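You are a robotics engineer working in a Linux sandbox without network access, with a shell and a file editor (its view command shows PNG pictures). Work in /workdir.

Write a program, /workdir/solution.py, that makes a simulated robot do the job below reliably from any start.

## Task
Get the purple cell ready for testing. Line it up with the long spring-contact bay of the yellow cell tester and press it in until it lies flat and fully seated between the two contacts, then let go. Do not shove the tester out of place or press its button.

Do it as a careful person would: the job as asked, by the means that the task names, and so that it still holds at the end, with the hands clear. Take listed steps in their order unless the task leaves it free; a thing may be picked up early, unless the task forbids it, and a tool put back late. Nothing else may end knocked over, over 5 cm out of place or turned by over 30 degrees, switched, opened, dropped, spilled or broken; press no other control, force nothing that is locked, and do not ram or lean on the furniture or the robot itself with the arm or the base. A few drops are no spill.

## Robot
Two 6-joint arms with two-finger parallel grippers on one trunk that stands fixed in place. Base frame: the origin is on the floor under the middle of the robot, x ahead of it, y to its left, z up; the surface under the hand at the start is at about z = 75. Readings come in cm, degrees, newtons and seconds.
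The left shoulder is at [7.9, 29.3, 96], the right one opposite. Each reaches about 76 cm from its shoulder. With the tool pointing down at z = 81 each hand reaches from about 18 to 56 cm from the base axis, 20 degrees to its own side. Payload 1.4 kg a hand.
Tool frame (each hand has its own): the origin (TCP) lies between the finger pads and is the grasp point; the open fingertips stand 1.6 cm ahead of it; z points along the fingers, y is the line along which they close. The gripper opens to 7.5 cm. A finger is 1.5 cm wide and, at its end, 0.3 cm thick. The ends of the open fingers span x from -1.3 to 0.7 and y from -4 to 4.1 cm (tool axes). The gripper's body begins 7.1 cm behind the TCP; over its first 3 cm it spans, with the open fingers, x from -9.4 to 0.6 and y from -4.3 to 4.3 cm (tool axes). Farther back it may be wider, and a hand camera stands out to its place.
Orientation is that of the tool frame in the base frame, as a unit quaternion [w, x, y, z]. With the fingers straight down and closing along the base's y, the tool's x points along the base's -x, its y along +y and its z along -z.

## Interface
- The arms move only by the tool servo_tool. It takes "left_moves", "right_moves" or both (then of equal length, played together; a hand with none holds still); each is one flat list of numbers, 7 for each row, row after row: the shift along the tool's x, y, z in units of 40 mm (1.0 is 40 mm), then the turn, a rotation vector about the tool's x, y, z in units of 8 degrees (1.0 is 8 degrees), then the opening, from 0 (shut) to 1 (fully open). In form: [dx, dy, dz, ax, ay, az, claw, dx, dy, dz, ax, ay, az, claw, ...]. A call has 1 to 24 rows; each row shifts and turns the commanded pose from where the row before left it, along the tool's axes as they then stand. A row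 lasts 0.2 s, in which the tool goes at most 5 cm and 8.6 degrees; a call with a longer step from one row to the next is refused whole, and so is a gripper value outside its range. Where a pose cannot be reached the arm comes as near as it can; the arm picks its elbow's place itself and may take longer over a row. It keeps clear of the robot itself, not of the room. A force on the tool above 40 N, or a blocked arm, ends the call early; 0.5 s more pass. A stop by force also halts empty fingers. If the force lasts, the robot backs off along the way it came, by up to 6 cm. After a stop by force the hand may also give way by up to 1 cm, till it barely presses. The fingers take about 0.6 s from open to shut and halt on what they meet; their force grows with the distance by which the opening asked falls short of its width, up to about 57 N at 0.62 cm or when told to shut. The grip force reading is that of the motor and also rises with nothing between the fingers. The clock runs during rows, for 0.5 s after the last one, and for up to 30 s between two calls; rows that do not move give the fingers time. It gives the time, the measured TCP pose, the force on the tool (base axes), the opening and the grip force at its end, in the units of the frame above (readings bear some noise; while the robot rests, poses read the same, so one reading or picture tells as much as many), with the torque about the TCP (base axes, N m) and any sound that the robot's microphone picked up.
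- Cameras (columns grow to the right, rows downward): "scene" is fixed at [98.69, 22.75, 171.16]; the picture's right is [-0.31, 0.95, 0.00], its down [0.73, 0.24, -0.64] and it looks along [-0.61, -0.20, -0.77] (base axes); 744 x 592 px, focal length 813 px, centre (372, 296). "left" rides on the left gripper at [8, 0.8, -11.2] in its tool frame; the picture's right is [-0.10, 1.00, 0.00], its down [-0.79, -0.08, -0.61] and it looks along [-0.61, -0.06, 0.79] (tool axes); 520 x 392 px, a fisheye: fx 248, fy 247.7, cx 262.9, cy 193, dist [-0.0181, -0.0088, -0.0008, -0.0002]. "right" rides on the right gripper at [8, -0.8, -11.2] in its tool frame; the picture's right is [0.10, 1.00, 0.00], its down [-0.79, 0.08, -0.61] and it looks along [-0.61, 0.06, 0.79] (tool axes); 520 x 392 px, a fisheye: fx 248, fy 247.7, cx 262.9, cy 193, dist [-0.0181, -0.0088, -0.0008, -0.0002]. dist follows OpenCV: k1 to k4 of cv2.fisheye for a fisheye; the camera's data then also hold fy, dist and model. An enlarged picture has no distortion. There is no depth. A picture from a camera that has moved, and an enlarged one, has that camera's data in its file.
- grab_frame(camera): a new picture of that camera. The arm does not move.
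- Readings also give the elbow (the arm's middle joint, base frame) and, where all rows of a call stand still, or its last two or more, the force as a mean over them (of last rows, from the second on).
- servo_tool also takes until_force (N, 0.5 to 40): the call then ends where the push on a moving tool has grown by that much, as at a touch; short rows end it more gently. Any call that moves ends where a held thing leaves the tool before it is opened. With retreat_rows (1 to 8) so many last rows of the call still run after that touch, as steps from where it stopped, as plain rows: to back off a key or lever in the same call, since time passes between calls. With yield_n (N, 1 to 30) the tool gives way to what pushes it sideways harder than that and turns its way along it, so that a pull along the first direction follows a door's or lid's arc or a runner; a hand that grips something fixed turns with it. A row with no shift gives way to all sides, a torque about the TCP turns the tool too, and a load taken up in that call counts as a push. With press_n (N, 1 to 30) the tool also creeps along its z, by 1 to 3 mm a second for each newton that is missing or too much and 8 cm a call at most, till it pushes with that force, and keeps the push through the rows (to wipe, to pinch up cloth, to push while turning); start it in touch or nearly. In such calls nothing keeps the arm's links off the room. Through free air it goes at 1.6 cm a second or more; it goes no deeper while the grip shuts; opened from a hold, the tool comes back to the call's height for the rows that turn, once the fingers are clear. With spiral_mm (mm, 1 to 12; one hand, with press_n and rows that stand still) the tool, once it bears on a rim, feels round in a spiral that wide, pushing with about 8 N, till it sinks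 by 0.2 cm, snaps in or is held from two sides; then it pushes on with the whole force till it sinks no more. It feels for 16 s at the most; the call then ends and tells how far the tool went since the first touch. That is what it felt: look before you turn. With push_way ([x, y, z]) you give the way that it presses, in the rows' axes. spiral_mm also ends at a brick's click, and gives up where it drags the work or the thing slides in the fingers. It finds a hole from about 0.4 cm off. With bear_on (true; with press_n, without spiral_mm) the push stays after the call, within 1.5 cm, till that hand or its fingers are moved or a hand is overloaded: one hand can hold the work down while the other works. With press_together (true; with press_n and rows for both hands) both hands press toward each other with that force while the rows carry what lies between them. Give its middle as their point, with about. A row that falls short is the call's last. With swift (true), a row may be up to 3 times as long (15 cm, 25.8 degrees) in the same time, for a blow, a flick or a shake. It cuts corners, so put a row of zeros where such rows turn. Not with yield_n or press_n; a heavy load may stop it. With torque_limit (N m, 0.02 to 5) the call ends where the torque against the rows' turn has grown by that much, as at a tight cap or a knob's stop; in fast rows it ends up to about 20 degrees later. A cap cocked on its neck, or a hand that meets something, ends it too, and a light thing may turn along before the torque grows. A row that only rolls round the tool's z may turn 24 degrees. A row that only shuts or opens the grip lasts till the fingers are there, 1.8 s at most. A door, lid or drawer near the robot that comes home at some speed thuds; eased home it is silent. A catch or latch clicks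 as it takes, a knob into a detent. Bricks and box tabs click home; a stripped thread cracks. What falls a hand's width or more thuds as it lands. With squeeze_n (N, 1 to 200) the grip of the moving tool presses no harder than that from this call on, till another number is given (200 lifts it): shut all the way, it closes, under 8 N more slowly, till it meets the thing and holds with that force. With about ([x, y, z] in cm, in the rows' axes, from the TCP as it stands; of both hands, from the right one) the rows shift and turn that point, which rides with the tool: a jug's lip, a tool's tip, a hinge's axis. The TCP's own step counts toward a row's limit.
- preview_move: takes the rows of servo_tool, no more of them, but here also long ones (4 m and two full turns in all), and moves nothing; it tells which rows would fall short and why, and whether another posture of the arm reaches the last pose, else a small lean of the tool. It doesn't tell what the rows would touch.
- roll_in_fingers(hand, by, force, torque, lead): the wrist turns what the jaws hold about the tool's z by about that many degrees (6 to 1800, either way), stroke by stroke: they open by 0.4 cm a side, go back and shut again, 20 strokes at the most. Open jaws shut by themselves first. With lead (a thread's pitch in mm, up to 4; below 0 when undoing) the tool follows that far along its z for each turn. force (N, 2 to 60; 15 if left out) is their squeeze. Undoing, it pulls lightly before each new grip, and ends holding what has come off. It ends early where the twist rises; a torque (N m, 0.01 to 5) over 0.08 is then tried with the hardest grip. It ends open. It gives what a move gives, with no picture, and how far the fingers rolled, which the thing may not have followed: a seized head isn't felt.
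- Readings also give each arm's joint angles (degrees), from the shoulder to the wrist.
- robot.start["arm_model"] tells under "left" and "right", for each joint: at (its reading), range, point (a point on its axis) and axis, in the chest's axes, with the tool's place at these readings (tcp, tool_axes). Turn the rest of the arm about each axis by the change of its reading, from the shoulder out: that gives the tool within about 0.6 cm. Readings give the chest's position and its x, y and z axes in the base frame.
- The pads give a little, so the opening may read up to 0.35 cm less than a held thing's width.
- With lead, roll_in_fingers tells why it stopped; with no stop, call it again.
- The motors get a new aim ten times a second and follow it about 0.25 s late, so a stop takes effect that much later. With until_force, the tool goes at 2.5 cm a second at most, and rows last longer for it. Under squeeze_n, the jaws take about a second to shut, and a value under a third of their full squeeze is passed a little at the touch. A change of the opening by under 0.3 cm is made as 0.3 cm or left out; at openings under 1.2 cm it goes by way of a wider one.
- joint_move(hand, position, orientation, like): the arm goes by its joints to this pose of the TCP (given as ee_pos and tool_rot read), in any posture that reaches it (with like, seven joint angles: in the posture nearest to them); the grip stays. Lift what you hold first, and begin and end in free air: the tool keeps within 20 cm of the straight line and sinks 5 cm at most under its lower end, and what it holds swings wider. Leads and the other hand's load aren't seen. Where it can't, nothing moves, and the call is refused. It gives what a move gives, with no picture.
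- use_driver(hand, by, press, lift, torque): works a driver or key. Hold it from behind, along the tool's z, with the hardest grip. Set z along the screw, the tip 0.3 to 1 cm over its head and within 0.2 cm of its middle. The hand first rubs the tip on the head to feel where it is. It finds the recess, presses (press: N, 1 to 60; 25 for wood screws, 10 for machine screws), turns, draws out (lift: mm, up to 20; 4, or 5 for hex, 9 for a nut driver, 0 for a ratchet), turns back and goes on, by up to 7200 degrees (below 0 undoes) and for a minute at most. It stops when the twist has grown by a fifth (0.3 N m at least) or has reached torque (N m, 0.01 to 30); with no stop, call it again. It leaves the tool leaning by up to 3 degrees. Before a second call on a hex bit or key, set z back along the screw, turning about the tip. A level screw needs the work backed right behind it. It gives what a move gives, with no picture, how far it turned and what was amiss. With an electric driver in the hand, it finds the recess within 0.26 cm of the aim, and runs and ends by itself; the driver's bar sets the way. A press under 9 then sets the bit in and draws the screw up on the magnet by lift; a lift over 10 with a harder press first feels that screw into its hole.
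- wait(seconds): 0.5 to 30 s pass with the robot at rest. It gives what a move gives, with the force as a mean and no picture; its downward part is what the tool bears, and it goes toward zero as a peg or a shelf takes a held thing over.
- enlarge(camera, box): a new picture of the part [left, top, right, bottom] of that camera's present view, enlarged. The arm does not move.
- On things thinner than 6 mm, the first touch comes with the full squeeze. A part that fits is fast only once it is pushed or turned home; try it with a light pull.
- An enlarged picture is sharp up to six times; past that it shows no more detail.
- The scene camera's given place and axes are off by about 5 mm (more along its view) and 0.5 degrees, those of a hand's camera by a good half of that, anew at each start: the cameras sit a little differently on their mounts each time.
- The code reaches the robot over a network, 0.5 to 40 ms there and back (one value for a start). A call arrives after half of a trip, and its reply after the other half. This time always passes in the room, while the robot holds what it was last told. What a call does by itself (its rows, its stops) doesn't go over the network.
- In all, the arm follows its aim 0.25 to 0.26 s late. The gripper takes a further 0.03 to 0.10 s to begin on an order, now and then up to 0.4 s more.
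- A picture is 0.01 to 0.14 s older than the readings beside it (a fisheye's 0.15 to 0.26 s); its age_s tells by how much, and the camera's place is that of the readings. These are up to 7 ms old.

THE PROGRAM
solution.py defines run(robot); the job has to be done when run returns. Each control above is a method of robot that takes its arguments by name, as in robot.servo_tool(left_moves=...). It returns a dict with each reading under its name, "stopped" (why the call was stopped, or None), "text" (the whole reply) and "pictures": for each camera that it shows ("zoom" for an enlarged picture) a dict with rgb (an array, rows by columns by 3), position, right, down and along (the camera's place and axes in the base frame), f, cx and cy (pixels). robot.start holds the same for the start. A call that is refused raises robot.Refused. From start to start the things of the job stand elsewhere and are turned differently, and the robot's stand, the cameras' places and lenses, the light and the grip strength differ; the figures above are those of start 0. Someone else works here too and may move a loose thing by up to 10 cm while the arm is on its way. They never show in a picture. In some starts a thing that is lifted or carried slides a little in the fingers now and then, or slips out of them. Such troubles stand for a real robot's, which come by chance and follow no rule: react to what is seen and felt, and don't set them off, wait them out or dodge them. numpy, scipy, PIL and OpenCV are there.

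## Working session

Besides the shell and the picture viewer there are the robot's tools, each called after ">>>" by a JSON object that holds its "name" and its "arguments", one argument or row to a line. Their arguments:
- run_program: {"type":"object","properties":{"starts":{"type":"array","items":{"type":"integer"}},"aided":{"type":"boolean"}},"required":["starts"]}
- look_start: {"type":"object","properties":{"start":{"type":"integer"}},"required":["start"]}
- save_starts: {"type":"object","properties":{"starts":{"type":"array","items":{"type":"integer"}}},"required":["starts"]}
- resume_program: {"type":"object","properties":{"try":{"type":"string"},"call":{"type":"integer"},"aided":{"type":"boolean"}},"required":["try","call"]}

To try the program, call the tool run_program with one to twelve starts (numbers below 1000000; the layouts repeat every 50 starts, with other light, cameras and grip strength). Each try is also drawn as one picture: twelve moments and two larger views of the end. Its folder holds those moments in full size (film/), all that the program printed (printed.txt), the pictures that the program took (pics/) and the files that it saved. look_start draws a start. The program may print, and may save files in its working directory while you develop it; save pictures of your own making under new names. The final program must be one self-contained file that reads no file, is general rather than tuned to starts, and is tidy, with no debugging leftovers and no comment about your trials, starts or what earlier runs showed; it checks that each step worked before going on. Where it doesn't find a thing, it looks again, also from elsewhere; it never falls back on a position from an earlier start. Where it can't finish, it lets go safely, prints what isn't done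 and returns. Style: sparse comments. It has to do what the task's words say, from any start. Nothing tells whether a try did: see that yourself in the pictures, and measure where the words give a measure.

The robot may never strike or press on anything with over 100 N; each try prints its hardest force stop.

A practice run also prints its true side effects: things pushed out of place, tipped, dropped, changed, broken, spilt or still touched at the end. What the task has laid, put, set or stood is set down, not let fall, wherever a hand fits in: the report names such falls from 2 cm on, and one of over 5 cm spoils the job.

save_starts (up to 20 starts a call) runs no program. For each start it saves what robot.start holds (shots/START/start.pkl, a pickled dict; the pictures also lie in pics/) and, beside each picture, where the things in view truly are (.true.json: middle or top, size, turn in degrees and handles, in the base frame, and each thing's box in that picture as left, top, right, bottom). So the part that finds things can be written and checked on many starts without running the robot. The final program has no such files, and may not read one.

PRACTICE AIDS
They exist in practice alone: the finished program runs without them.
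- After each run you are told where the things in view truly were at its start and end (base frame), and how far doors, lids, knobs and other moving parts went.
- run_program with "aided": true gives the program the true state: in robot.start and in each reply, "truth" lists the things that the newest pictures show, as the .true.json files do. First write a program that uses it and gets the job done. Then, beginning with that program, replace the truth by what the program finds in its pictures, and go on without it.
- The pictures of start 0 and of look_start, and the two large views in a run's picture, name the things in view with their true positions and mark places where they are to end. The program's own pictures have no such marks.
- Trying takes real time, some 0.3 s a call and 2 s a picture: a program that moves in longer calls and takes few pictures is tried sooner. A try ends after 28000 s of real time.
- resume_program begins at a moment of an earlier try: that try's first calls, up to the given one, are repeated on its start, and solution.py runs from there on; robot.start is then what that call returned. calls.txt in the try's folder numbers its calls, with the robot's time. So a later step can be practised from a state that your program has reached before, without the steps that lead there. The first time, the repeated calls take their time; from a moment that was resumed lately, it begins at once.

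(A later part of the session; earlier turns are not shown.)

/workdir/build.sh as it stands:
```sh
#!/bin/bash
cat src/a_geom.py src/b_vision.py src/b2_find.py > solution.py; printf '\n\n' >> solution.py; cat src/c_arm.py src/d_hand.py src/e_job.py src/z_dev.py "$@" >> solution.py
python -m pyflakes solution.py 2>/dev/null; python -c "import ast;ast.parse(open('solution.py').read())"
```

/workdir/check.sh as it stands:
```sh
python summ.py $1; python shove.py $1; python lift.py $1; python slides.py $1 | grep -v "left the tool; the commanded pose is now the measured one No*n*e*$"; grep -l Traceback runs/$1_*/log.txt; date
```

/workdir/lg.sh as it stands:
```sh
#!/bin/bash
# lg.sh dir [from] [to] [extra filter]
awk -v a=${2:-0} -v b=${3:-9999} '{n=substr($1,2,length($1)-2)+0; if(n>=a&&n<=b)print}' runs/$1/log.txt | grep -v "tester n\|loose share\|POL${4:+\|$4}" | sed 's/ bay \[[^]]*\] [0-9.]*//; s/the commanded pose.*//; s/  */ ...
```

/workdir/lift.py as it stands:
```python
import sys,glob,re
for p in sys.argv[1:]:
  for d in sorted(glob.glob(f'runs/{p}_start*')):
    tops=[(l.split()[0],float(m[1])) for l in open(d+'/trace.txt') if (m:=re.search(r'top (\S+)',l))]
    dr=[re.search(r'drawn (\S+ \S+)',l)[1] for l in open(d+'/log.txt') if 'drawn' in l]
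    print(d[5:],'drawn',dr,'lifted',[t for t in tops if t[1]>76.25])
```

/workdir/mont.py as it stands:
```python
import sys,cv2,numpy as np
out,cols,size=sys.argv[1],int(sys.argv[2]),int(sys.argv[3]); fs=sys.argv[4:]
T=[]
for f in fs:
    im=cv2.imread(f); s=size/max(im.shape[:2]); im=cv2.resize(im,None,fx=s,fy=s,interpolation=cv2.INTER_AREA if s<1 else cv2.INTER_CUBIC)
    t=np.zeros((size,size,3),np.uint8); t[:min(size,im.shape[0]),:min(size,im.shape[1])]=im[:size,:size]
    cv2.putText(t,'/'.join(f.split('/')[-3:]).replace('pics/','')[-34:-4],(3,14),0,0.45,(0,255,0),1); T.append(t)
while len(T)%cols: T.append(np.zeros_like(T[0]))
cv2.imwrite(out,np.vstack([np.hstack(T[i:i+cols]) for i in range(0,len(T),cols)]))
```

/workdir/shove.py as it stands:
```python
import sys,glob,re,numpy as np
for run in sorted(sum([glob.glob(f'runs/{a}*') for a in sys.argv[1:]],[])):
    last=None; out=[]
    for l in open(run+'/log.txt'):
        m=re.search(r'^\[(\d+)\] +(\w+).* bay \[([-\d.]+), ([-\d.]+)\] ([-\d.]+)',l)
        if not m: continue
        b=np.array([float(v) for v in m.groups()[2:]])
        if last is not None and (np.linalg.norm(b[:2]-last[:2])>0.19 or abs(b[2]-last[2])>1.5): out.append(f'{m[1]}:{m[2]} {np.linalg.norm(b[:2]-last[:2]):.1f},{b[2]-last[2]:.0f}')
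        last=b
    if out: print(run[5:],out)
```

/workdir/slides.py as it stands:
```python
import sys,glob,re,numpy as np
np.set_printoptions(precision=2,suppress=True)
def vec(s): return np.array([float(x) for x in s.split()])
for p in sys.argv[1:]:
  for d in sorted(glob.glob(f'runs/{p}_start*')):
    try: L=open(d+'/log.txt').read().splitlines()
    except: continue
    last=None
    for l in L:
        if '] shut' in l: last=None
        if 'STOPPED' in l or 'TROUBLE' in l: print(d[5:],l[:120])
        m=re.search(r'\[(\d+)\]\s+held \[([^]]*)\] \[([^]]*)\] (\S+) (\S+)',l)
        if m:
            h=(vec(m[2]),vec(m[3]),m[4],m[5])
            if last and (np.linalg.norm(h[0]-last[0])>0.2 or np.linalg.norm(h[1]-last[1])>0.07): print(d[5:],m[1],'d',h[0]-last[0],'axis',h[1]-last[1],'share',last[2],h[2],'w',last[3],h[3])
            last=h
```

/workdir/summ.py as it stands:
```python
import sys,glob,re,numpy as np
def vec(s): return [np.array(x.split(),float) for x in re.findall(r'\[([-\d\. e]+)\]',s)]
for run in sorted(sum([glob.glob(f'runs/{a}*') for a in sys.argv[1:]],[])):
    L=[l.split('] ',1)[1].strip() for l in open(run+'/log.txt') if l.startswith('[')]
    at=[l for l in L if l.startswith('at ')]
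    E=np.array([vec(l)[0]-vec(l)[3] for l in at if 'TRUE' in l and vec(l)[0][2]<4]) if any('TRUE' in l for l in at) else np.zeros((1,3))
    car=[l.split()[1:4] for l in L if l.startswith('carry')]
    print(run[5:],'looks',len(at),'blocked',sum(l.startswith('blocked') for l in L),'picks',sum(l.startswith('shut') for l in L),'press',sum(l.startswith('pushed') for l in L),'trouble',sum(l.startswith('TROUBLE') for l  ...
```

>>> {"name": "run_program", "arguments": {
  "starts": [177,152,186,260]
}}

```text
start 177: the program ran to its end; ended at 191 s after 173 calls; force stops 0; side effects: none; picture: runs/047_start177/film.png
truly, at the start (base frame, cm): lithium cell middle [41.6, -14.8, 75.7], turned 146.0 degrees; tester bay top [55.9, 0.6, 76.2], turned 45.0 degrees; spare motor middle [19.4, -49.2, 75.8], turned -75.0 degrees; lithium cell middle [29.0, -45.3, 76.1], turned -134.0 degrees; solder coil middle [21.2, -55.2, 75.4], turned -135.0 degrees; cell tray middle [30.8, -47.0, 75.7], turned -135.0 degrees; brass tip cleaner middle [29.0, -59.4, 76.1], turned -135.0 degrees; spare motor middle [12.7, -56.5, 75.8], turned -155.0 degrees; soldering iron middle [27.0, -69.2, 78.9], turned -127.0 degrees; soldering iron stand middle [26.6, -68.8, 77.4], turned -127.0 degrees; wire snippet middle [7.1, -60.2, 75.1], turned -165.0 degrees; near gear motor flag middle [43.9, -36.3, 75.5], turned to 0.0 degrees (shut 0.0, open 360.0); near gear motor middle [46.0, -37.0, 75.5], turned 71.0 degrees; near small motor flag middle [46.6, -34.9, 75.8], turned to -0.0 degrees (shut 0.0, open 360.0); near small motor middle [47.0, -35.2, 75.8], turned 53.0 degrees; right pad outer key middle [45.7, -31.1, 77.5], slid to -0.0 (shut 0.0, open 0.2)
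truly, at the end (base frame, cm): lithium cell middle [56.2, 0.3, 76.9], turned 47.0 degrees; tester bay top [56.2, 0.3, 76.2], turned 47.0 degrees; test button middle [55.7, 3.5, 76.5], slid to -0.0 (shut 0.0, open 0.2); cell tester middle [54.3, 2.1, 76.2], turned 47.0 degrees; craft stick middle [65.4, -11.0, 75.1], turned -132.0 degrees; craft stick middle [67.8, -9.5, 75.1], turned -125.0 degrees; craft stick middle [71.1, -5.2, 75.1], turned -127.0 degrees; craft stick middle [70.2, -8.1, 75.1], turned -132.0 degrees; lithium cell middle [29.0, -45.3, 76.1], turned -134.0 degrees; left pad outer key middle [51.6, -23.9, 77.5], slid to -0.0 (shut 0.0, open 0.2); cell tray middle [30.8, -47.0, 75.7], turned -135.0 degrees; left pad reverse key middle [49.7, -24.1, 77.5], slid to -0.0 (shut 0.0, open 0.2); spare motor middle [19.4, -49.2, 75.8], turned -75.0 degrees; left pad forward key middle [51.7, -25.8, 77.5], slid to -0.0 (shut 0.0, open 0.2); left pad inner key middle [49.7, -26.0, 77.5], slid to -0.0 (shut 0.0, open 0.2); cardboard plate middle [80.6, 2.8, 75.1], turned -131.0 degrees
truly, parts that move: near gear motor flag turns from 0 (shut) to 360 (open) degrees: 0 at the start, 0 to 0 on the way, 0 at the end; near small motor flag turns from 0 (shut) to 360 (open) degrees: -0 at the start, -0 to -0 on the way, -0 at the end; right pad outer key slides from 0 (shut) to 2 (open) mm: -0 at the start, -0 to -0 on the way, -0 at the end; right pad reverse key slides from 0 (shut) to 2 (open) mm: -0 at the start, -0 to -0 on the way, -0 at the end; right pad forward key slides from 0 (shut) to 2 (open) mm: -0 at the start, -0 to -0 on the way, -0 at the end; right pad inner key slides from 0 (shut) to 2 (open) mm: -0 at the start, -0 to -0 on the way, -0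 at the end; remote control lid turns from 0 (shut) to 125 (open) degrees: -0 at the start, -0 to -0 on the way, -0 at the end; left pad inner key slides from 0 (shut) to 2 (open) mm: -0 at the start, -0 to -0 on the way, -0 at the end
The cell is seated in the tester.

start 152: the program ran to its end; ended at 150 s after 154 calls; force stops 0; side effects: none; picture: runs/047_start152/film.png
truly, at the start (base frame, cm): lithium cell middle [40.0, -6.3, 75.7], turned -102.0 degrees; tester bay top [55.9, 7.7, 76.2], turned 45.0 degrees; right pad reverse key middle [45.5, -22.2, 77.5], slid to -0.0 (shut 0.0, open 0.2); right pad outer key middle [45.7, -24.0, 77.5], slid to -0.0 (shut 0.0, open 0.2); right pad inner key middle [47.3, -22.1, 77.5], slid to -0.0 (shut 0.0, open 0.2); lithium cell middle [46.5, -18.6, 75.9], turned -129.0 degrees; remote control lid middle [48.1, -19.8, 77.0], turned to -0.0 degrees (shut 0.0, open 125.0); left pad reverse key middle [49.7, -17.0, 77.5], slid to -0.0 (shut 0.0, open 0.2); right pad forward key middle [47.6, -24.0, 77.5], slid to -0.0 (shut 0.0, open 0.2); left pad inner key middle [49.7, -18.9, 77.5], slid to -0.0 (shut 0.0, open 0.2); remote control middle [48.2, -20.0, 76.0], turned -129.0 degrees; left pad outer key middle [51.6, -16.8, 77.5], slid to -0.0 (shut 0.0, open 0.2); left pad forward key middle [51.7, -18.8, 77.5], slid to -0.0 (shut 0.0, open 0.2); near gear motor flag middle [43.9, -29.2, 75.5], turned to 0.0 degrees (shut 0.0, open 360.0); near small motor flag middle [46.6, -27.8, 75.8], turned to -0.0 degrees (shut 0.0, open 360.0); near small motor middle [47.0, -28.1, 75.8], turned 53.0 degrees
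truly, at the end (base frame, cm): lithium cell middle [55.9, 7.7, 76.9], turned 45.0 degrees; tester bay top [55.9, 7.7, 76.2], turned 45.0 degrees; test button middle [55.5, 10.9, 76.5], slid to -0.0 (shut 0.0, open 0.2); cell tester middle [54.0, 9.5, 76.2], turned 45.0 degrees; craft stick middle [65.4, -3.9, 75.1], turned -132.0 degrees; craft stick middle [67.8, -2.5, 75.1], turned -125.0 degrees; lithium cell middle [29.0, -38.2, 76.1], turned -134.0 degrees; craft stick middle [71.1, 1.8, 75.1], turned -127.0 degrees; craft stick middle [70.2, -1.1, 75.1], turned -132.0 degrees; cell tray middle [30.8, -40.0, 75.7], turned -135.0 degrees; spare motor middle [19.4, -42.1, 75.8], turned -75.0 degrees; solder coil middle [21.2, -48.1, 75.4], turned -135.0 degrees; left pad outer key middle [51.6, -16.8, 77.5], slid to -0.0 (shut 0.0, open 0.2); left pad reverse key middle [49.7, -17.0, 77.5], slid to -0.0 (shut 0.0, open 0.2); brass tip cleaner middle [29.0, -52.3, 76.1], turned -135.0 degrees; left pad forward key middle [51.7, -18.8, 77.5], slid to -0.0 (shut 0.0, open 0.2)
truly, parts that move: right pad reverse key slides from 0 (shut) to 2 (open) mm: -0 at the start, -0 to -0 on the way, -0 at the end; right pad outer key slides from 0 (shut) to 2 (open) mm: -0 at the start, -0 to -0 on the way, -0 at the end; right pad inner key slides from 0 (shut) to 2 (open) mm: -0 at the start, -0 to -0 on the way, -0 at the end; remote control lid turns from 0 (shut) to 125 (open) degrees: -0 at the start, -0 to -0 on the way, -0 at the end; left pad reverse key slides from 0 (shut) to 2 (open) mm: -0 at the start, -0 to -0 on the way, -0 at the end; right pad forward key slides from 0 (shut) to 2 (open) mm: -0 at the start, -0 to -0 on the way, -0 at the end; left pad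 inner key slides from 0 (shut) to 2 (open) mm: -0 at the start, -0 to -0 on the way, -0 at the end; left pad outer key slides from 0 (shut) to 2 (open) mm: -0 at the start, -0 to -0 on the way, -0 at the end
The cell is seated in the tester.

start 186: the program ran to its end; ended at 129 s after 104 calls; force stops 0; side effects: none; picture: runs/047_start186/film.png
truly, at the start (base frame, cm): lithium cell middle [43.8, -13.2, 75.7], turned -38.0 degrees; tester bay top [55.9, 0.6, 76.2], turned 45.0 degrees; right pad reverse key middle [45.5, -29.2, 77.5], slid to -0.0 (shut 0.0, open 0.2); lithium cell middle [46.5, -25.7, 75.9], turned -129.0 degrees; right pad outer key middle [45.7, -31.1, 77.5], slid to -0.0 (shut 0.0, open 0.2); right pad inner key middle [47.3, -29.2, 77.5], slid to -0.0 (shut 0.0, open 0.2); left pad reverse key middle [49.7, -24.1, 77.5], slid to -0.0 (shut 0.0, open 0.2); remote control lid middle [48.1, -26.9, 77.0], turned to -0.0 degrees (shut 0.0, open 125.0); left pad inner key middle [49.7, -26.0, 77.5], slid to -0.0 (shut 0.0, open 0.2); right pad forward key middle [47.6, -31.0, 77.5], slid to -0.0 (shut 0.0, open 0.2); remote control middle [48.2, -27.1, 76.0], turned -129.0 degrees; left pad outer key middle [51.6, -23.9, 77.5], slid to -0.0 (shut 0.0, open 0.2); left pad forward key middle [51.7, -25.8, 77.5], slid to -0.0 (shut 0.0, open 0.2); near gear motor flag middle [43.9, -36.3, 75.5], turned to 0.0 degrees (shut 0.0, open 360.0); near small motor flag middle [46.6, -34.9, 75.8], turned to -0.0 degrees (shut 0.0, open 360.0); near small motor middle [47.0, -35.2, 75.8], turned 53.0 degrees
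truly, at the end (base frame, cm): lithium cell middle [55.8, 0.7, 76.9], turned 45.0 degrees; tester bay top [55.8, 0.7, 76.2], turned 45.0 degrees; test button middle [55.4, 3.9, 76.5], slid to -0.0 (shut 0.0, open 0.2); cell tester middle [53.9, 2.5, 76.2], turned 45.0 degrees; craft stick middle [65.4, -11.0, 75.1], turned -132.0 degrees; craft stick middle [67.8, -9.5, 75.1], turned -125.0 degrees; craft stick middle [71.1, -5.2, 75.1], turned -127.0 degrees; craft stick middle [70.2, -8.1, 75.1], turned -132.0 degrees; lithium cell middle [29.0, -45.3, 76.1], turned -134.0 degrees; cell tray middle [30.8, -47.0, 75.7], turned -135.0 degrees; spare motor middle [19.4, -49.2, 75.8], turned -75.0 degrees; left pad outer key middle [51.6, -23.9, 77.5], slid to -0.0 (shut 0.0, open 0.2); left pad reverse key middle [49.7, -24.1, 77.5], slid to -0.0 (shut 0.0, open 0.2); right pad outer key middle [45.7, -31.1, 77.5], slid to -0.0 (shut 0.0, open 0.2); near gear motor flag middle [43.9, -36.3, 75.5], turned to 0.0 degrees (shut 0.0, open 360.0); right pad reverse key middle [45.5, -29.2, 77.5], slid to -0.0 (shut 0.0, open 0.2)
truly, parts that move: right pad reverse key slides from 0 (shut) to 2 (open) mm: -0 at the start, -0 to -0 on the way, -0 at the end; right pad outer key slides from 0 (shut) to 2 (open) mm: -0 at the start, -0 to -0 on the way, -0 at the end; right pad inner key slides from 0 (shut) to 2 (open) mm: -0 at the start, -0 to -0 on the way, -0 at the end; left pad reverse key slides from 0 (shut) to 2 (open) mm: -0 at the start, -0 to -0 on the way, -0 at the end; remote control lid turns from 0 (shut) to 125 (open) degrees: -0 at the start, -0 to -0 on the way, -0 at the end; left pad inner key slides from 0 (shut) to 2 (open) mm: -0 at the start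, -0 to -0 on the way, -0 at the end; right pad forward key slides from 0 (shut) to 2 (open) mm: -0 at the start, -0 to -0 on the way, -0 at the end; left pad outer key slides from 0 (shut) to 2 (open) mm: -0 at the start, -0 to -0 on the way, -0 at the end
The cell is seated in the tester.

start 260: the program ran to its end; ended at 83 s after 74 calls; force stops 0; side effects: none; picture: runs/047_start260/film.png
truly, at the start (base frame, cm): lithium cell middle [36.5, -2.7, 75.7], turned -56.0 degrees; tester bay top [45.3, 4.2, 76.2], turned 45.0 degrees; left pad reverse key middle [39.0, -20.6, 77.5], slid to -0.0 (shut 0.0, open 0.2); test button middle [45.0, 7.4, 76.5], slid to -0.0 (shut 0.0, open 0.2); cell tester middle [43.5, 6.0, 76.2], turned 45.0 degrees; left pad outer key middle [41.0, -20.4, 77.5], slid to -0.0 (shut 0.0, open 0.2); left pad inner key middle [39.1, -22.4, 77.5], slid to -0.0 (shut 0.0, open 0.2); remote control lid middle [37.5, -23.4, 77.0], turned to -0.0 degrees (shut 0.0, open 125.0); lithium cell middle [35.9, -22.1, 75.9], turned -129.0 degrees; left pad forward key middle [41.1, -22.3, 77.5], slid to -0.0 (shut 0.0, open 0.2); right pad reverse key middle [34.9, -25.7, 77.5], slid to -0.0 (shut 0.0, open 0.2); right pad inner key middle [36.7, -25.7, 77.5], slid to -0.0 (shut 0.0, open 0.2); remote control middle [37.6, -23.5, 76.0], turned -129.0 degrees; right pad outer key middle [35.1, -27.5, 77.5], slid to -0.0 (shut 0.0, open 0.2); right pad forward key middle [36.9, -27.5, 77.5], slid to -0.0 (shut 0.0, open 0.2); near small motor flag middle [36.0, -31.3, 75.8], turned to -0.0 degrees (shut 0.0, open 360.0)
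truly, at the end (base frame, cm): lithium cell middle [45.3, 4.2, 76.9], turned 45.0 degrees; tester bay top [45.3, 4.2, 76.2], turned 45.0 degrees; test button middle [45.0, 7.4, 76.5], slid to -0.0 (shut 0.0, open 0.2); cell tester middle [43.5, 6.0, 76.2], turned 45.0 degrees; craft stick offcut middle [58.5, 5.4, 75.1], turned -35.0 degrees; craft stick middle [54.8, -7.4, 75.1], turned -132.0 degrees; craft stick middle [57.2, -6.0, 75.1], turned -125.0 degrees; right pad outer key middle [35.1, -27.5, 77.5], slid to -0.0 (shut 0.0, open 0.2); lithium cell middle [18.4, -41.8, 76.1], turned -134.0 degrees; near gear motor flag middle [33.3, -32.7, 75.5], turned to 0.0 degrees (shut 0.0, open 360.0); right pad reverse key middle [34.9, -25.7, 77.5], slid to -0.0 (shut 0.0, open 0.2); near gear motor middle [35.4, -33.5, 75.5], turned 71.0 degrees; right pad forward key middle [36.9, -27.5, 77.5], slid to -0.0 (shut 0.0, open 0.2); cell tray middle [20.2, -43.5, 75.7], turned -135.0 degrees; near small motor flag middle [36.0, -31.3, 75.8], turned to -0.0 degrees (shut 0.0, open 360.0); near small motor middle [36.4, -31.7, 75.8], turned 53.0 degrees
truly, parts that move: left pad reverse key slides from 0 (shut) to 2 (open) mm: -0 at the start, -0 to -0 on the way, -0 at the end; test button slides from 0 (shut) to 2 (open) mm: -0 at the start, -0 to -0 on the way, -0 at the end; left pad outer key slides from 0 (shut) to 2 (open) mm: -0 at the start, -0 to -0 on the way, -0 at the end; left pad inner key slides from 0 (shut) to 2 (open) mm: -0 at the start, -0 to -0 on the way, -0 at the end; remote control lid turns from 0 (shut) to 125 (open) degrees: -0 at the start, -0 to -0 on the way, -0 at the end; left pad forward key slides from 0 (shut) to 2 (open) mm: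 -0 at the start, -0 to -0 on the way, -0 at the end; right pad reverse key slides from 0 (shut) to 2 (open) mm: -0 at the start, -0 to -0 on the way, -0 at the end; right pad inner key slides from 0 (shut) to 2 (open) mm: -0 at the start, -0 to -0 on the way, -0 at the end
The cell is seated in the tester.
```

```bash
cd /workdir && cp solution.py /tmp/final_047.py && ./build.sh
```

```text
(no output)
```

>>> {"name": "run_program", "arguments": {
  "starts": [177,277,273],
  "aided": true
}}

```text
start 177: the program ran to its end; ended at 157 s after 132 calls; force stops 0; side effects: none; picture: runs/048_start177/film.png
truly, at the start (base frame, cm): lithium cell middle [41.6, -14.8, 75.7], turned 146.0 degrees; tester bay top [55.9, 0.6, 76.2], turned 45.0 degrees; spare motor middle [19.4, -49.2, 75.8], turned -75.0 degrees; lithium cell middle [29.0, -45.3, 76.1], turned -134.0 degrees; solder coil middle [21.2, -55.2, 75.4], turned -135.0 degrees; cell tray middle [30.8, -47.0, 75.7], turned -135.0 degrees; brass tip cleaner middle [29.0, -59.4, 76.1], turned -135.0 degrees; spare motor middle [12.7, -56.5, 75.8], turned -155.0 degrees; soldering iron middle [27.0, -69.2, 78.9], turned -127.0 degrees; soldering iron stand middle [26.6, -68.8, 77.4], turned -127.0 degrees; wire snippet middle [7.1, -60.2, 75.1], turned -165.0 degrees; near gear motor flag middle [43.9, -36.3, 75.5], turned to 0.0 degrees (shut 0.0, open 360.0); near gear motor middle [46.0, -37.0, 75.5], turned 71.0 degrees; near small motor flag middle [46.6, -34.9, 75.8], turned to -0.0 degrees (shut 0.0, open 360.0); near small motor middle [47.0, -35.2, 75.8], turned 53.0 degrees; right pad outer key middle [45.7, -31.1, 77.5], slid to -0.0 (shut 0.0, open 0.2)
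truly, at the end (base frame, cm): lithium cell middle [56.0, 0.6, 76.9], turned 45.0 degrees; tester bay top [55.9, 0.6, 76.2], turned 45.0 degrees; test button middle [55.6, 3.8, 76.5], slid to -0.0 (shut 0.0, open 0.2); cell tester middle [54.1, 2.4, 76.2], turned 45.0 degrees; craft stick middle [65.4, -11.0, 75.1], turned -132.0 degrees; craft stick middle [67.8, -9.5, 75.1], turned -125.0 degrees; craft stick middle [71.1, -5.2, 75.1], turned -127.0 degrees; craft stick middle [70.2, -8.1, 75.1], turned -132.0 degrees; lithium cell middle [29.0, -45.3, 76.1], turned -134.0 degrees; cell tray middle [30.8, -47.0, 75.7], turned -135.0 degrees; left pad outer key middle [51.6, -23.9, 77.5], slid to -0.0 (shut 0.0, open 0.2); left pad reverse key middle [49.7, -24.1, 77.5], slid to -0.0 (shut 0.0, open 0.2); spare motor middle [19.4, -49.2, 75.8], turned -75.0 degrees; left pad forward key middle [51.7, -25.8, 77.5], slid to -0.0 (shut 0.0, open 0.2); left pad inner key middle [49.7, -26.0, 77.5], slid to -0.0 (shut 0.0, open 0.2); cardboard plate middle [80.6, 2.8, 75.1], turned -131.0 degrees
truly, parts that move: near gear motor flag turns from 0 (shut) to 360 (open) degrees: 0 at the start, 0 to 0 on the way, 0 at the end; near small motor flag turns from 0 (shut) to 360 (open) degrees: -0 at the start, -0 to -0 on the way, -0 at the end; right pad outer key slides from 0 (shut) to 2 (open) mm: -0 at the start, -0 to -0 on the way, -0 at the end; right pad reverse key slides from 0 (shut) to 2 (open) mm: -0 at the start, -0 to -0 on the way, -0 at the end; right pad forward key slides from 0 (shut) to 2 (open) mm: -0 at the start, -0 to -0 on the way, -0 at the end; right pad inner key slides from 0 (shut) to 2 (open) mm: -0 at the start, -0 to -0 on the way, -0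 at the end; remote control lid turns from 0 (shut) to 125 (open) degrees: -0 at the start, -0 to -0 on the way, -0 at the end; left pad inner key slides from 0 (shut) to 2 (open) mm: -0 at the start, -0 to -0 on the way, -0 at the end
The cell is seated in the tester.
TRUE [ 0.07 -0.07  1.9 ] yaw 45.0 bay [55.9, 0.6] 45.0 top 76.2

start 277: the program ran to its end; ended at 219 s after 169 calls; force stops 0; side effects: none; picture: runs/048_start277/film.png
truly, at the start (base frame, cm): lithium cell middle [41.6, -14.8, 75.7], turned 146.0 degrees; tester bay top [55.9, 0.6, 76.2], turned 45.0 degrees; right pad reverse key middle [45.5, -29.2, 77.5], slid to -0.0 (shut 0.0, open 0.2); lithium cell middle [46.5, -25.7, 75.9], turned -129.0 degrees; cell tester middle [54.1, 2.5, 76.2], turned 45.0 degrees; left pad reverse key middle [49.7, -24.1, 77.5], slid to -0.0 (shut 0.0, open 0.2); test button middle [55.6, 3.8, 76.5], slid to -0.0 (shut 0.0, open 0.2); right pad outer key middle [45.7, -31.1, 77.5], slid to -0.0 (shut 0.0, open 0.2); remote control lid middle [48.1, -26.9, 77.0], turned to -0.0 degrees (shut 0.0, open 125.0); right pad inner key middle [47.3, -29.2, 77.5], slid to -0.0 (shut 0.0, open 0.2); left pad inner key middle [49.7, -26.0, 77.5], slid to -0.0 (shut 0.0, open 0.2); right pad forward key middle [47.6, -31.0, 77.5], slid to -0.0 (shut 0.0, open 0.2); remote control middle [48.2, -27.1, 76.0], turned -129.0 degrees; left pad outer key middle [51.6, -23.9, 77.5], slid to -0.0 (shut 0.0, open 0.2); left pad forward key middle [51.7, -25.8, 77.5], slid to -0.0 (shut 0.0, open 0.2); near gear motor flag middle [43.9, -36.3, 75.5], turned to 0.0 degrees (shut 0.0, open 360.0)
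truly, at the end (base frame, cm): lithium cell middle [56.0, 0.5, 76.9], turned 46.0 degrees; tester bay top [56.0, 0.5, 76.2], turned 45.0 degrees; test button middle [55.6, 3.7, 76.5], slid to -0.0 (shut 0.0, open 0.2); cell tester middle [54.1, 2.3, 76.2], turned 45.0 degrees; craft stick offcut middle [69.1, 1.9, 75.1], turned -35.0 degrees; craft stick middle [65.4, -11.0, 75.1], turned -132.0 degrees; craft stick middle [71.1, -5.2, 75.1], turned -127.0 degrees; lithium cell middle [29.0, -45.3, 76.1], turned -134.0 degrees; cell tray middle [30.8, -47.0, 75.7], turned -135.0 degrees; spare motor middle [19.4, -49.2, 75.8], turned -75.0 degrees; left pad outer key middle [51.6, -23.9, 77.5], slid to -0.0 (shut 0.0, open 0.2); left pad reverse key middle [49.7, -24.1, 77.5], slid to -0.0 (shut 0.0, open 0.2); cardboard plate middle [80.6, 2.8, 75.1], turned -131.0 degrees; left pad forward key middle [51.7, -25.8, 77.5], slid to -0.0 (shut 0.0, open 0.2); right pad outer key middle [45.7, -31.1, 77.5], slid to -0.0 (shut 0.0, open 0.2); left pad inner key middle [49.7, -26.0, 77.5], slid to -0.0 (shut 0.0, open 0.2)
truly, parts that move: right pad reverse key slides from 0 (shut) to 2 (open) mm: -0 at the start, -0 to -0 on the way, -0 at the end; left pad reverse key slides from 0 (shut) to 2 (open) mm: -0 at the start, -0 to -0 on the way, -0 at the end; test button slides from 0 (shut) to 2 (open) mm: -0 at the start, -0 to -0 on the way, -0 at the end; right pad outer key slides from 0 (shut) to 2 (open) mm: -0 at the start, -0 to -0 on the way, -0 at the end; remote control lid turns from 0 (shut) to 125 (open) degrees: -0 at the start, -0 to -0 on the way, -0 at the end; right pad inner key slides from 0 (shut) to 2 (open) mm: -0 at the start, -0 to -0 on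 the way, -0 at the end; left pad inner key slides from 0 (shut) to 2 (open) mm: -0 at the start, -0 to -0 on the way, -0 at the end; right pad forward key slides from 0 (shut) to 2 (open) mm: -0 at the start, -0 to -0 on the way, -0 at the end
The cell is seated in the tester.
TRUE [0.  0.  1.9] yaw 46.0 bay [56.0, 0.5] 45.0 top 76.2

start 273: the program ran to its end; ended at 103 s after 90 calls; force stops 0; side effects: none; picture: runs/048_start273/film.png
truly, at the start (base frame, cm): lithium cell middle [43.8, -13.6, 75.7], turned -124.0 degrees; tester bay top [59.5, 4.2, 76.2], turned 45.0 degrees; right pad reverse key middle [49.0, -25.7, 77.5], slid to -0.0 (shut 0.0, open 0.2); right pad outer key middle [49.2, -27.5, 77.5], slid to -0.0 (shut 0.0, open 0.2); cell tester middle [57.6, 6.0, 76.2], turned 45.0 degrees; lithium cell middle [50.0, -22.1, 75.9], turned -129.0 degrees; right pad inner key middle [50.8, -25.6, 77.5], slid to -0.0 (shut 0.0, open 0.2); test button middle [59.1, 7.4, 76.5], slid to -0.0 (shut 0.0, open 0.2); remote control lid middle [51.7, -23.4, 77.0], turned to -0.0 degrees (shut 0.0, open 125.0); left pad reverse key middle [53.2, -20.5, 77.5], slid to -0.0 (shut 0.0, open 0.2); right pad forward key middle [51.1, -27.5, 77.5], slid to -0.0 (shut 0.0, open 0.2); left pad inner key middle [53.3, -22.4, 77.5], slid to -0.0 (shut 0.0, open 0.2); remote control middle [51.7, -23.5, 76.0], turned -129.0 degrees; left pad outer key middle [55.2, -20.4, 77.5], slid to -0.0 (shut 0.0, open 0.2); near gear motor flag middle [47.5, -32.7, 75.5], turned to 0.0 degrees (shut 0.0, open 360.0); left pad forward key middle [55.2, -22.3, 77.5], slid to -0.0 (shut 0.0, open 0.2)
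truly, at the end (base frame, cm): lithium cell middle [59.5, 4.2, 76.9], turned 46.0 degrees; tester bay top [59.5, 4.2, 76.2], turned 45.0 degrees; test button middle [59.1, 7.4, 76.5], slid to -0.0 (shut 0.0, open 0.2); cell tester middle [57.6, 6.0, 76.2], turned 45.0 degrees; craft stick middle [68.9, -7.4, 75.1], turned -132.0 degrees; craft stick middle [71.3, -6.0, 75.1], turned -125.0 degrees; craft stick middle [74.7, -1.7, 75.1], turned -127.0 degrees; craft stick middle [73.8, -4.6, 75.1], turned -132.0 degrees; lithium cell middle [32.6, -41.8, 76.1], turned -134.0 degrees; spare motor middle [23.0, -45.6, 75.8], turned -75.0 degrees; cell tray middle [34.3, -43.5, 75.7], turned -135.0 degrees; left pad outer key middle [55.2, -20.4, 77.5], slid to -0.0 (shut 0.0, open 0.2); solder coil middle [24.8, -51.6, 75.4], turned -135.0 degrees; left pad reverse key middle [53.2, -20.5, 77.5], slid to -0.0 (shut 0.0, open 0.2); left pad forward key middle [55.2, -22.3, 77.5], slid to -0.0 (shut 0.0, open 0.2); cardboard plate middle [84.1, 6.4, 75.1], turned -131.0 degrees
truly, parts that move: right pad reverse key slides from 0 (shut) to 2 (open) mm: -0 at the start, -0 to -0 on the way, -0 at the end; right pad outer key slides from 0 (shut) to 2 (open) mm: -0 at the start, -0 to -0 on the way, -0 at the end; right pad inner key slides from 0 (shut) to 2 (open) mm: -0 at the start, -0 to -0 on the way, -0 at the end; test button slides from 0 (shut) to 2 (open) mm: -0 at the start, -0 to -0 on the way, -0 at the end; remote control lid turns from 0 (shut) to 125 (open) degrees: -0 at the start, -0 to -0 on the way, -0 at the end; left pad reverse key slides from 0 (shut) to 2 (open) mm: -0 at the start, -0 to -0 on the way, -0 at the end; right pad forward key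 slides from 0 (shut) to 2 (open) mm: -0 at the start, -0 to -0 on the way, -0 at the end; left pad inner key slides from 0 (shut) to 2 (open) mm: -0 at the start, -0 to -0 on the way, -0 at the end
The cell is seated in the tester.
TRUE [0.  0.  1.9] yaw 46.0 bay [59.5, 4.2] 45.0 top 76.2
```

```bash
cd /workdir && ./check.sh 048; for s in 177 277 273; do awk '{print $1, $(NF-4), $(NF-3), $(NF-2)}' runs/048_start$s/trace.txt | uniq -f1 | tr '\n' ';'; echo; grep "astride\|touch\|pushed" runs/048_start$s/log.txt | cut -c1-170; done; tail -32 runs/047_start177/calls.txt | tr '\n' ';'; ls runs/047_start177/pics | grep png | tail -12 | tr '\n' ' '
```

```text
048_start177 looks 18 blocked 1 picks 2 press 1 trouble 0 err [0.06 0.05 0.11] grip [1, -20, -6] minshare 0.5
048_start273 looks 19 blocked 1 picks 1 press 1 trouble 0 err [ 0.03  0.   -0.08] grip [1, -16, 6] minshare 0.25
048_start277 looks 15 blocked 0 picks 3 press 1 trouble 1 err [-0.32 -0.04 -0.52] grip [1, -20, 2] minshare 0.45
048_start177 drawn ['1.97 0.79'] lifted []
048_start273 drawn ['2.79 0.68', '2.3 0.87'] lifted []
048_start277 drawn ['2.13 0.82', '1.89 0.55'] lifted []
048_start177 29 d [ 0.21 -0.03 -0.17] axis [ 0.   -0.01 -0.02] share 0.66 0.62 w 1.28 1.28
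048_start273 33 d [ 0.03  0.01 -0.18] axis [ 0.02  0.   -0.12] share 0.25 0.4 w 1.29 1.29
048_start273 43 d [-0.15 -0.02  0.26] axis [-0.01  0.    0.07] share 0.49 0.46 w 1.29 1.29
048_start277 27 d [ 0.05 -0.09 -0.24] axis [ 0.   -0.   -0.04] share 0.61 0.64 w 1.3 1.3
048_start277 71 d [-0.4  -0.02  0.29] axis [-0.01  0.01 -0.07] share 0.45 0.47 w 1.29 1.29
048_start277 73 d [ 0.06 -0.03  0.29] axis [ 0.02 -0.02  0.17] share 0.47 0.53 w 1.29 1.29
048_start277 [96] TROUBLE the cell does not lie between the contacts TRUE [1.27 0.   2.7 ] yaw 45.0 bay [56.0, 0.7] 45.0 top 76.2
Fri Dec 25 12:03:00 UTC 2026
[5] [55.9, 0.6] 45.0;
[124] astride [ 0.04 -0.03  0.67] 0.9 TRUE [0.  0.  2.5] yaw 45.0 bay [55.9, 0.6] 45.0 top 76.2
[125] touch [-0.01 -0.36  0.17] [-0.06  0.81  0.64 -0.61 -0.29  0.02] 0.8 TRUE [0.  0.  2.5] yaw 45.0 bay [55.9, 0.6] 45.0 top 76.2
[126] pushed [-0.43  0.55 -1.61] [-0.    3.36  3.75  3.22 -2.26  0.58] 11.78 0.77 TRUE [ 0.   -0.14  1.9 ] yaw 45.0 bay [55.9, 0.6] 45.0 top 76.2
[5] [55.9, 0.6] 45.0;[89] [56.0, 0.7] 45.0;[134] [56.0, 0.6] 46.0;[139] [56.0, 0.5] 45.0;
[161] astride [ 0.   -0.13  0.21] 0.83 TRUE [0.  0.  2.5] yaw 46.0 bay [56.0, 0.5] 45.0 top 76.2
[162] touch [ 0.01 -0.09  0.08] [ 0.14  1.09 -0.59  0.38  0.11  0.31] 1.6 TRUE [0.  0.  2.5] yaw 46.0 bay [56.0, 0.5] 45.0 top 76.2
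[163] pushed [-0.25  0.73 -1.53] [ 0.28  3.05  4.09  2.74 -2.09  0.93] 12.12 0.85 TRUE [0.  0.  1.9] yaw 46.0 bay [56.0, 0.5] 45.0 top 76.2
[4] [59.5, 4.2] 45.0;
[82] astride [ 0.07 -0.08  0.79] 0.74 TRUE [0.07 0.07 2.5 ] yaw 46.0 bay [59.5, 4.2] 45.0 top 76.2
[83] touch [0.01 0.08 0.02] [ 0.08  1.19 -0.55  0.27  0.31 -0.09] 1.5 TRUE [0.  0.  2.4] yaw 46.0 bay [59.5, 4.2] 45.0 top 76.2
[84] pushed [-0.24  0.1  -0.97] [ 0.19  3.09  5.1   3.01 -1.89  0.77] 12.91 0.78 TRUE [0.  0.  1.9] yaw 46.0 bay [59.5, 4.2] 45.0 top 76.2
142 150.8 s servo_tool;143 152.2 s servo_tool;144 152.2 s enlarge;145 153.6 s servo_tool;146 154.7 s servo_tool;147 154.7 s enlarge;148 156.2 s servo_tool;149 157.1 s servo_tool;150 157.1 s enlarge;151 159.3 s servo_tool;152 159.3 s enlarge;153 160.7 s servo_tool;154 160.7 s enlarge;155 162.2 s servo_tool;156 163.5 s servo_tool;157 165.8 s servo_tool;158 165.8 s enlarge;159 168.4 s servo_tool;160 169.3 s servo_tool;161 170.4 s servo_tool;162 173.2 s servo_tool;163 175.1 s servo_tool;164 176.0 s servo_tool;165 176.9 s servo_tool;166 178.0 s servo_tool;167 180.6 s servo_tool;168 183.3 s servo_tool;169 184.6 s servo_tool;170 185.9 s servo_tool;171 187.2 s servo_tool;172 187.2 s enlarge;173 190.5 s servo_tool;154_zoom.png 156_zoom.png 159_zoom.png 161_zoom.png 163_zoom.png 166_zoom.png 170_zoom.png 173_zoom.png 175_zoom.png 177_zoom.png 182_zoom.png 198_zoom.png 
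```

```bash
cd /workdir && ./lg.sh 048_start277 55 170 | cut -c1-175
```

```text
[56] down [-0. -0.04 0.55] [-0.29 0.79 0.16 -0.5 -0.36 -0.27] 1.3
[57] down [ 0.07 -0.1 0.52] [-0.29 1.07 0.46 -0.77 -0.35 -0.21] 4.0
[58] down [ 0.12 -0.15 0.48] [-0.18 1.4 0.61 -0.74 -0. 0.03] 3.8
[60] shut 1.29 [ 0.07 -0.2 0.61] TRUE [-20.08 7.21 0.7 ] yaw -134.0 top 76.2
[61] held [-0.42 -0.16 1.56] [ 1. -0.01 -0.1 ] 0.58 1.29
[65] held [-0.42 -0.18 1.54] [ 0.99 -0. -0.1 ] 0.58 1.29
[65] carry 1.0 -20 -5.740650581978442 TRUE [-20.08 7.21 4.3 ] yaw -134.0 top 76.2
[69] held [-0.43 -0.08 1.55] [ 0.99 -0. -0.1 ] 0.45 1.29
[69] at [0.03 1.78 2.99] [0. 0.55 1.37] lead [-0.15 -0.92 -0.37 0.23 -0.16 -0.08] -1.58 TRUE [0.07 1.77 3. ] yaw 44.0 top 76.2 None
[71] held [-0.83 -0.1 1.84] [ 0.98 0.01 -0.17] 0.47 1.29
[71] at [-0.44 1.99 2.83] [-0. 4.57 1.4 ] lead [ 0.05 -1.46 -0.21 0.08 0.02 0.03] -3.09 TRUE [0. 1.98 3.1 ] yaw 44.0 top 76.2 raise
[73] held [-0.77 -0.13 2.13] [ 1. -0.01 -0. ] 0.53 1.29
[73] at [-0.38 1.94 3.38] [ 0. -5.2 1.91] lead [ 0.01 -1.52 0.07 0.02 -0.11 0.02] -2.33 TRUE [0. 1.98 3.9 ] yaw 44.0 top 76.2 raise
[75] held [-0.82 -0.13 2.19] [1. 0. 0.02] 0.58 1.29
[75] at [0.51 0.09 4.48] [-0. -1.82 0.71] lead [ 0.36 -0.91 -0.23 0.07 0.67 0.45] -1.06 TRUE [0.92 0.21 5.1 ] yaw 46.0 top 76.2 near
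[77] held [-0.83 -0.13 2.22] [ 1. -0. 0.02] 0.54 1.29
[77] at [0.16 0.12 3.78] [-0. 0.39 -0.25] lead [ 0.35 0.51 -0.24 -0.31 0.33 0.38] 0.48 TRUE [0.49 0.21 4.4 ] yaw 47.0 top 76.2 near
[79] held [-0.83 -0.14 2.2 ] [ 1. -0.02 0.03] 0.52 1.29
[79] at [ 0.1 -0.23 3.81] [-0. -0.43 -0.97] lead [ 0.11 0.03 -0.06 0.23 -0.18 0.15] -0.09 TRUE [ 0.42 -0.14 4.5 ] yaw 47.0 top 76.2 shift
[81] held [-0.83 -0.13 2.21] [ 1. -0. 0.03] 0.58 1.29
[81] at [-0.03 -0.01 3.72] [ 0. -0.19 0.51] lead [ 0.05 -0.06 -0.07 0.21 -0.23 0.02] -0.42 TRUE [0.35 0.07 4.4 ] yaw 46.0 top 76.2 shift
[83] held [-0.83 -0.13 2.22] [ 1. -0. 0.02] 0.55 1.29
[83] at [-0.01 -0.03 3.45] [0. 0.11 0.46] lead [ 0.01 0.98 -0.32 0.17 -0.13 -0.08] 1.53 TRUE [0.35 0.07 4.1 ] yaw 46.0 top 76.2 sink
[85] held [-0.83 -0.17 2.16] [ 1. -0. 0.02] 0.65 1.29
[85] at [-0. 0.05 2.69] [ 0. -0.05 0.44] lead [-0.06 0.8 -0.42 0.23 -0.17 -0.07] 1.54 TRUE [0.35 0.07 3.3 ] yaw 46.0 top 76.2 sink
[87] held [-0.83 -0.11 2.17] [ 1. -0. 0.01] 0.49 1.29
[87] at [-0.02 0.07 2.31] [0. 0.51 0.24] lead [ 0.14 0.88 -0.71 0.13 0.1 0.08] 1.3 TRUE [0.28 0.14 2.9 ] yaw 46.0 top 76.2 sink
[92] drawn 2.13 0.82 [-0.08 0.13 0.94] TRUE [1.27 0. 2.7 ] yaw 45.0 top 76.2
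[96] free [ 1.34 -0.01 2.73] [ 0.93 -0.01 0.36] 0.84
[96] cell [56.95 -0.97 79.31] [0.62 0.71 0.34] 6.0
[96] on tester [ 1.34 -0.01 2.73] [ 0.93 -0.01 0.36] 0.76 TRUE [1.27 0. 2.7 ] yaw 45.0 top 76.2
[96] TROUBLE the cell does not lie between the contacts TRUE [1.27 0. 2.7 ] yaw 45.0 top 76.2
[99] tester [54.93 0.09 75. ] [ 0.71 0.71 -0. ]
[100] cell [55.81 1.09 77.63] [0.65 0.69 0.32] 6.3
[100] plan left -1 16 -6 None
[104] free [ 1.58 -0.1 2.4 ] [0.88 0.03 0.48] 0.64
[104] cell [58.22 -0.26 79.53] [0.54 0.71 0.46] 2.5
[104] on tester [ 1.58 -0.1 2.4 ] [0.88 0.03 0.48] 0.56 TRUE [1.27 0. 2.7 ] yaw 45.0 top 76.2
[104] plan left 1 -24 0 None
[108] free [ 1.28 -0.04 2.56] [ 0.94 -0.01 0.35] 0.89
[108] cell [57.35 -1.28 79.55] [0.63 0.71 0.33] 3.5
[108] on tester [ 1.28 -0.04 2.56] [ 0.94 -0.01 0.35] 0.81 TRUE [1.27 0. 2.7 ] yaw 45.0 top 76.2
[110] free [ 1.33 -0.02 2.69] [ 0.93 -0.01 0.36] 0.64
[110] cell [56.94 -0.96 79.36] [0.62 0.71 0.34] 3.8
[110] on tester [ 1.33 -0.02 2.69] [ 0.93 -0.01 0.36] 0.56 TRUE [1.27 0. 2.7 ] yaw 45.0 top 76.2
[117] free [ 1.34 -0.01 2.66] [ 0.94 -0.01 0.35] 0.67
[117] cell [56.47 -0.66 79.12] [0.62 0.71 0.33] 5.2
[117] on tester [ 1.34 -0.01 2.66] [ 0.94 -0.01 0.35] 0.59 TRUE [1.27 0. 2.7 ] yaw 45.0 top 76.2
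[124] free [ 1.33 -0.01 2.64] [ 0.94 -0.01 0.35] 0.86
[124] cell [56.48 -0.64 78.93] [0.62 0.71 0.32] 6.4
[124] on tester [ 1.33 -0.01 2.64] [ 0.94 -0.01 0.35] 0.78 TRUE [1.27 0. 2.7 ] yaw 45.0 top 76.2
[134] shut 1.27 [-0.11 0.03 0.07] TRUE [ 1.27 -0.31 2.8 ] yaw 44.0 top 76.2
[135] held [-0.33 -0.07 1.66] [1. 0. 0.05] 0.57 1.27
[138] held [-0.3 -0.06 1.66] [1. 0.01 0.04] 0.51 1.27
[138] carry 1.0 -20 2.437542042106672 TRUE [ 1.27 -0.16 3.6 ] yaw 44.0 top 76.2
[140] held [-0.29 -0.06 1.64] [1. 0.01 0.04] 0.57 1.27
[140] at [-0.46 0.14 4.04] [-0. 1.87 1.53] lead [-0.23 -0.55 -0.09 -0.09 -0.28 0.24] -1.47 TRUE [-0.42 0.14 4.1 ] yaw 44.0 top 76.2 None
[142] held [-0.3 -0.07 1.63] [1. 0.01 0.03] 0.49 1.27
[142] at [-0.02 0.06 3.68] [-0. 0.2 -0.15] lead [-0.21 0.89 -0.71 0.28 -0.27 0.26] 0.78 TRUE [-0.07 0.07 3.7 ] yaw 46.0 top 76.2 near
[144] held [-0.3 -0.11 1.65] [1. 0.01 0.04] 0.53 1.27
[144] at [-0.04 0.08 3. ] [-0. -0.39 -0.15] lead [-0.09 0.58 -0.15 -0.47 -0.16 -0.06] 0.76 TRUE [-0.07 0.07 3. ] yaw 46.0 top 76.2 sink
[146] held [-0.3 -0.05 1.65] [1. 0.01 0.04] 0.68 1.27
[146] at [-0.03 -0.05 2.84] [-0. -0.37 0.15] lead [-0.03 0.83 -0.24 -0.63 -0.1 0.1 ] 0.81 TRUE [0. 0. 2.9] yaw 46.0 top 76.2 sink
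[148] held [-0.31 -0.06 1.65] [1. 0.01 0.04] 0.58 1.27
[148] at [ 0.02 -0.02 2.49] [ 0. -0.01 -0.2 ] lead [-0.06 0.81 -0.43 -0.41 -0.13 0. ] 1.13 TRUE [0. 0. 2.5] yaw 46.0 top 76.2 sink
[153] drawn 1.89 0.55 [-0.16 0.2 0.66] TRUE [0. 0. 2.5] yaw 46.0 top 76.2
[157] free [-0.08 -0.04 2.41] [ 1. 0.01 -0.02] 0.79
[157] cell [56.12 -2.05 78.93] [ 0.69 0.73 -0.05] 6.7
[157] on tester [-0.11 -0.04 2.36] [ 1. 0.01 -0.02] 0.84 TRUE [0. 0. 2.5] yaw 46.0 top 76.2
[161] astride [ 0. -0.13 0.21] 0.83 TRUE [0. 0. 2.5] yaw 46.0 top 76.2
[162] touch [ 0.01 -0.09 0.08] [ 0.14 1.09 -0.59 0.38 0.11 0.31] 1.6 TRUE [0. 0. 2.5] yaw 46.0 top 76.2
[163] pushed [-0.25 0.73 -1.53] [ 0.28 3.05 4.09 2.74 -2.09 0.93] 12.12 0.85 TRUE [0. 0. 1.9] yaw 46.0 top 76.2
[168] free [-0.19 0.01 1.88] [0.99 0.02 0.12] 0.84
[168] cell [56.01 -2.06 78.64] [ 0.69 0.73 -0.02] 7.0
[168] on tester [-0.01 0.02 1.91] [ 1. 0.01 -0. ] 0.93 TRUE [0. 0. 1.9] yaw 46.0 top 76.2
```

```bash
cd /workdir && P=runs/047_start177/pics; python mont.py /tmp/m.png 4 320 $P/163_zoom.png $P/166_zoom.png $P/170_zoom.png $P/173_zoom.png $P/175_zoom.png $P/177_zoom.png $P/182_zoom.png $P/198_zoom.png; ls runs/047_start177/film
```

```text
00_0s.png
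01_13s.png
02_32s.png
03_43s.png
04_60s.png
05_74s.png
06_98s.png
07_112s.png
08_132s.png
09_147s.png
10_173s.png
11_191s.png
```

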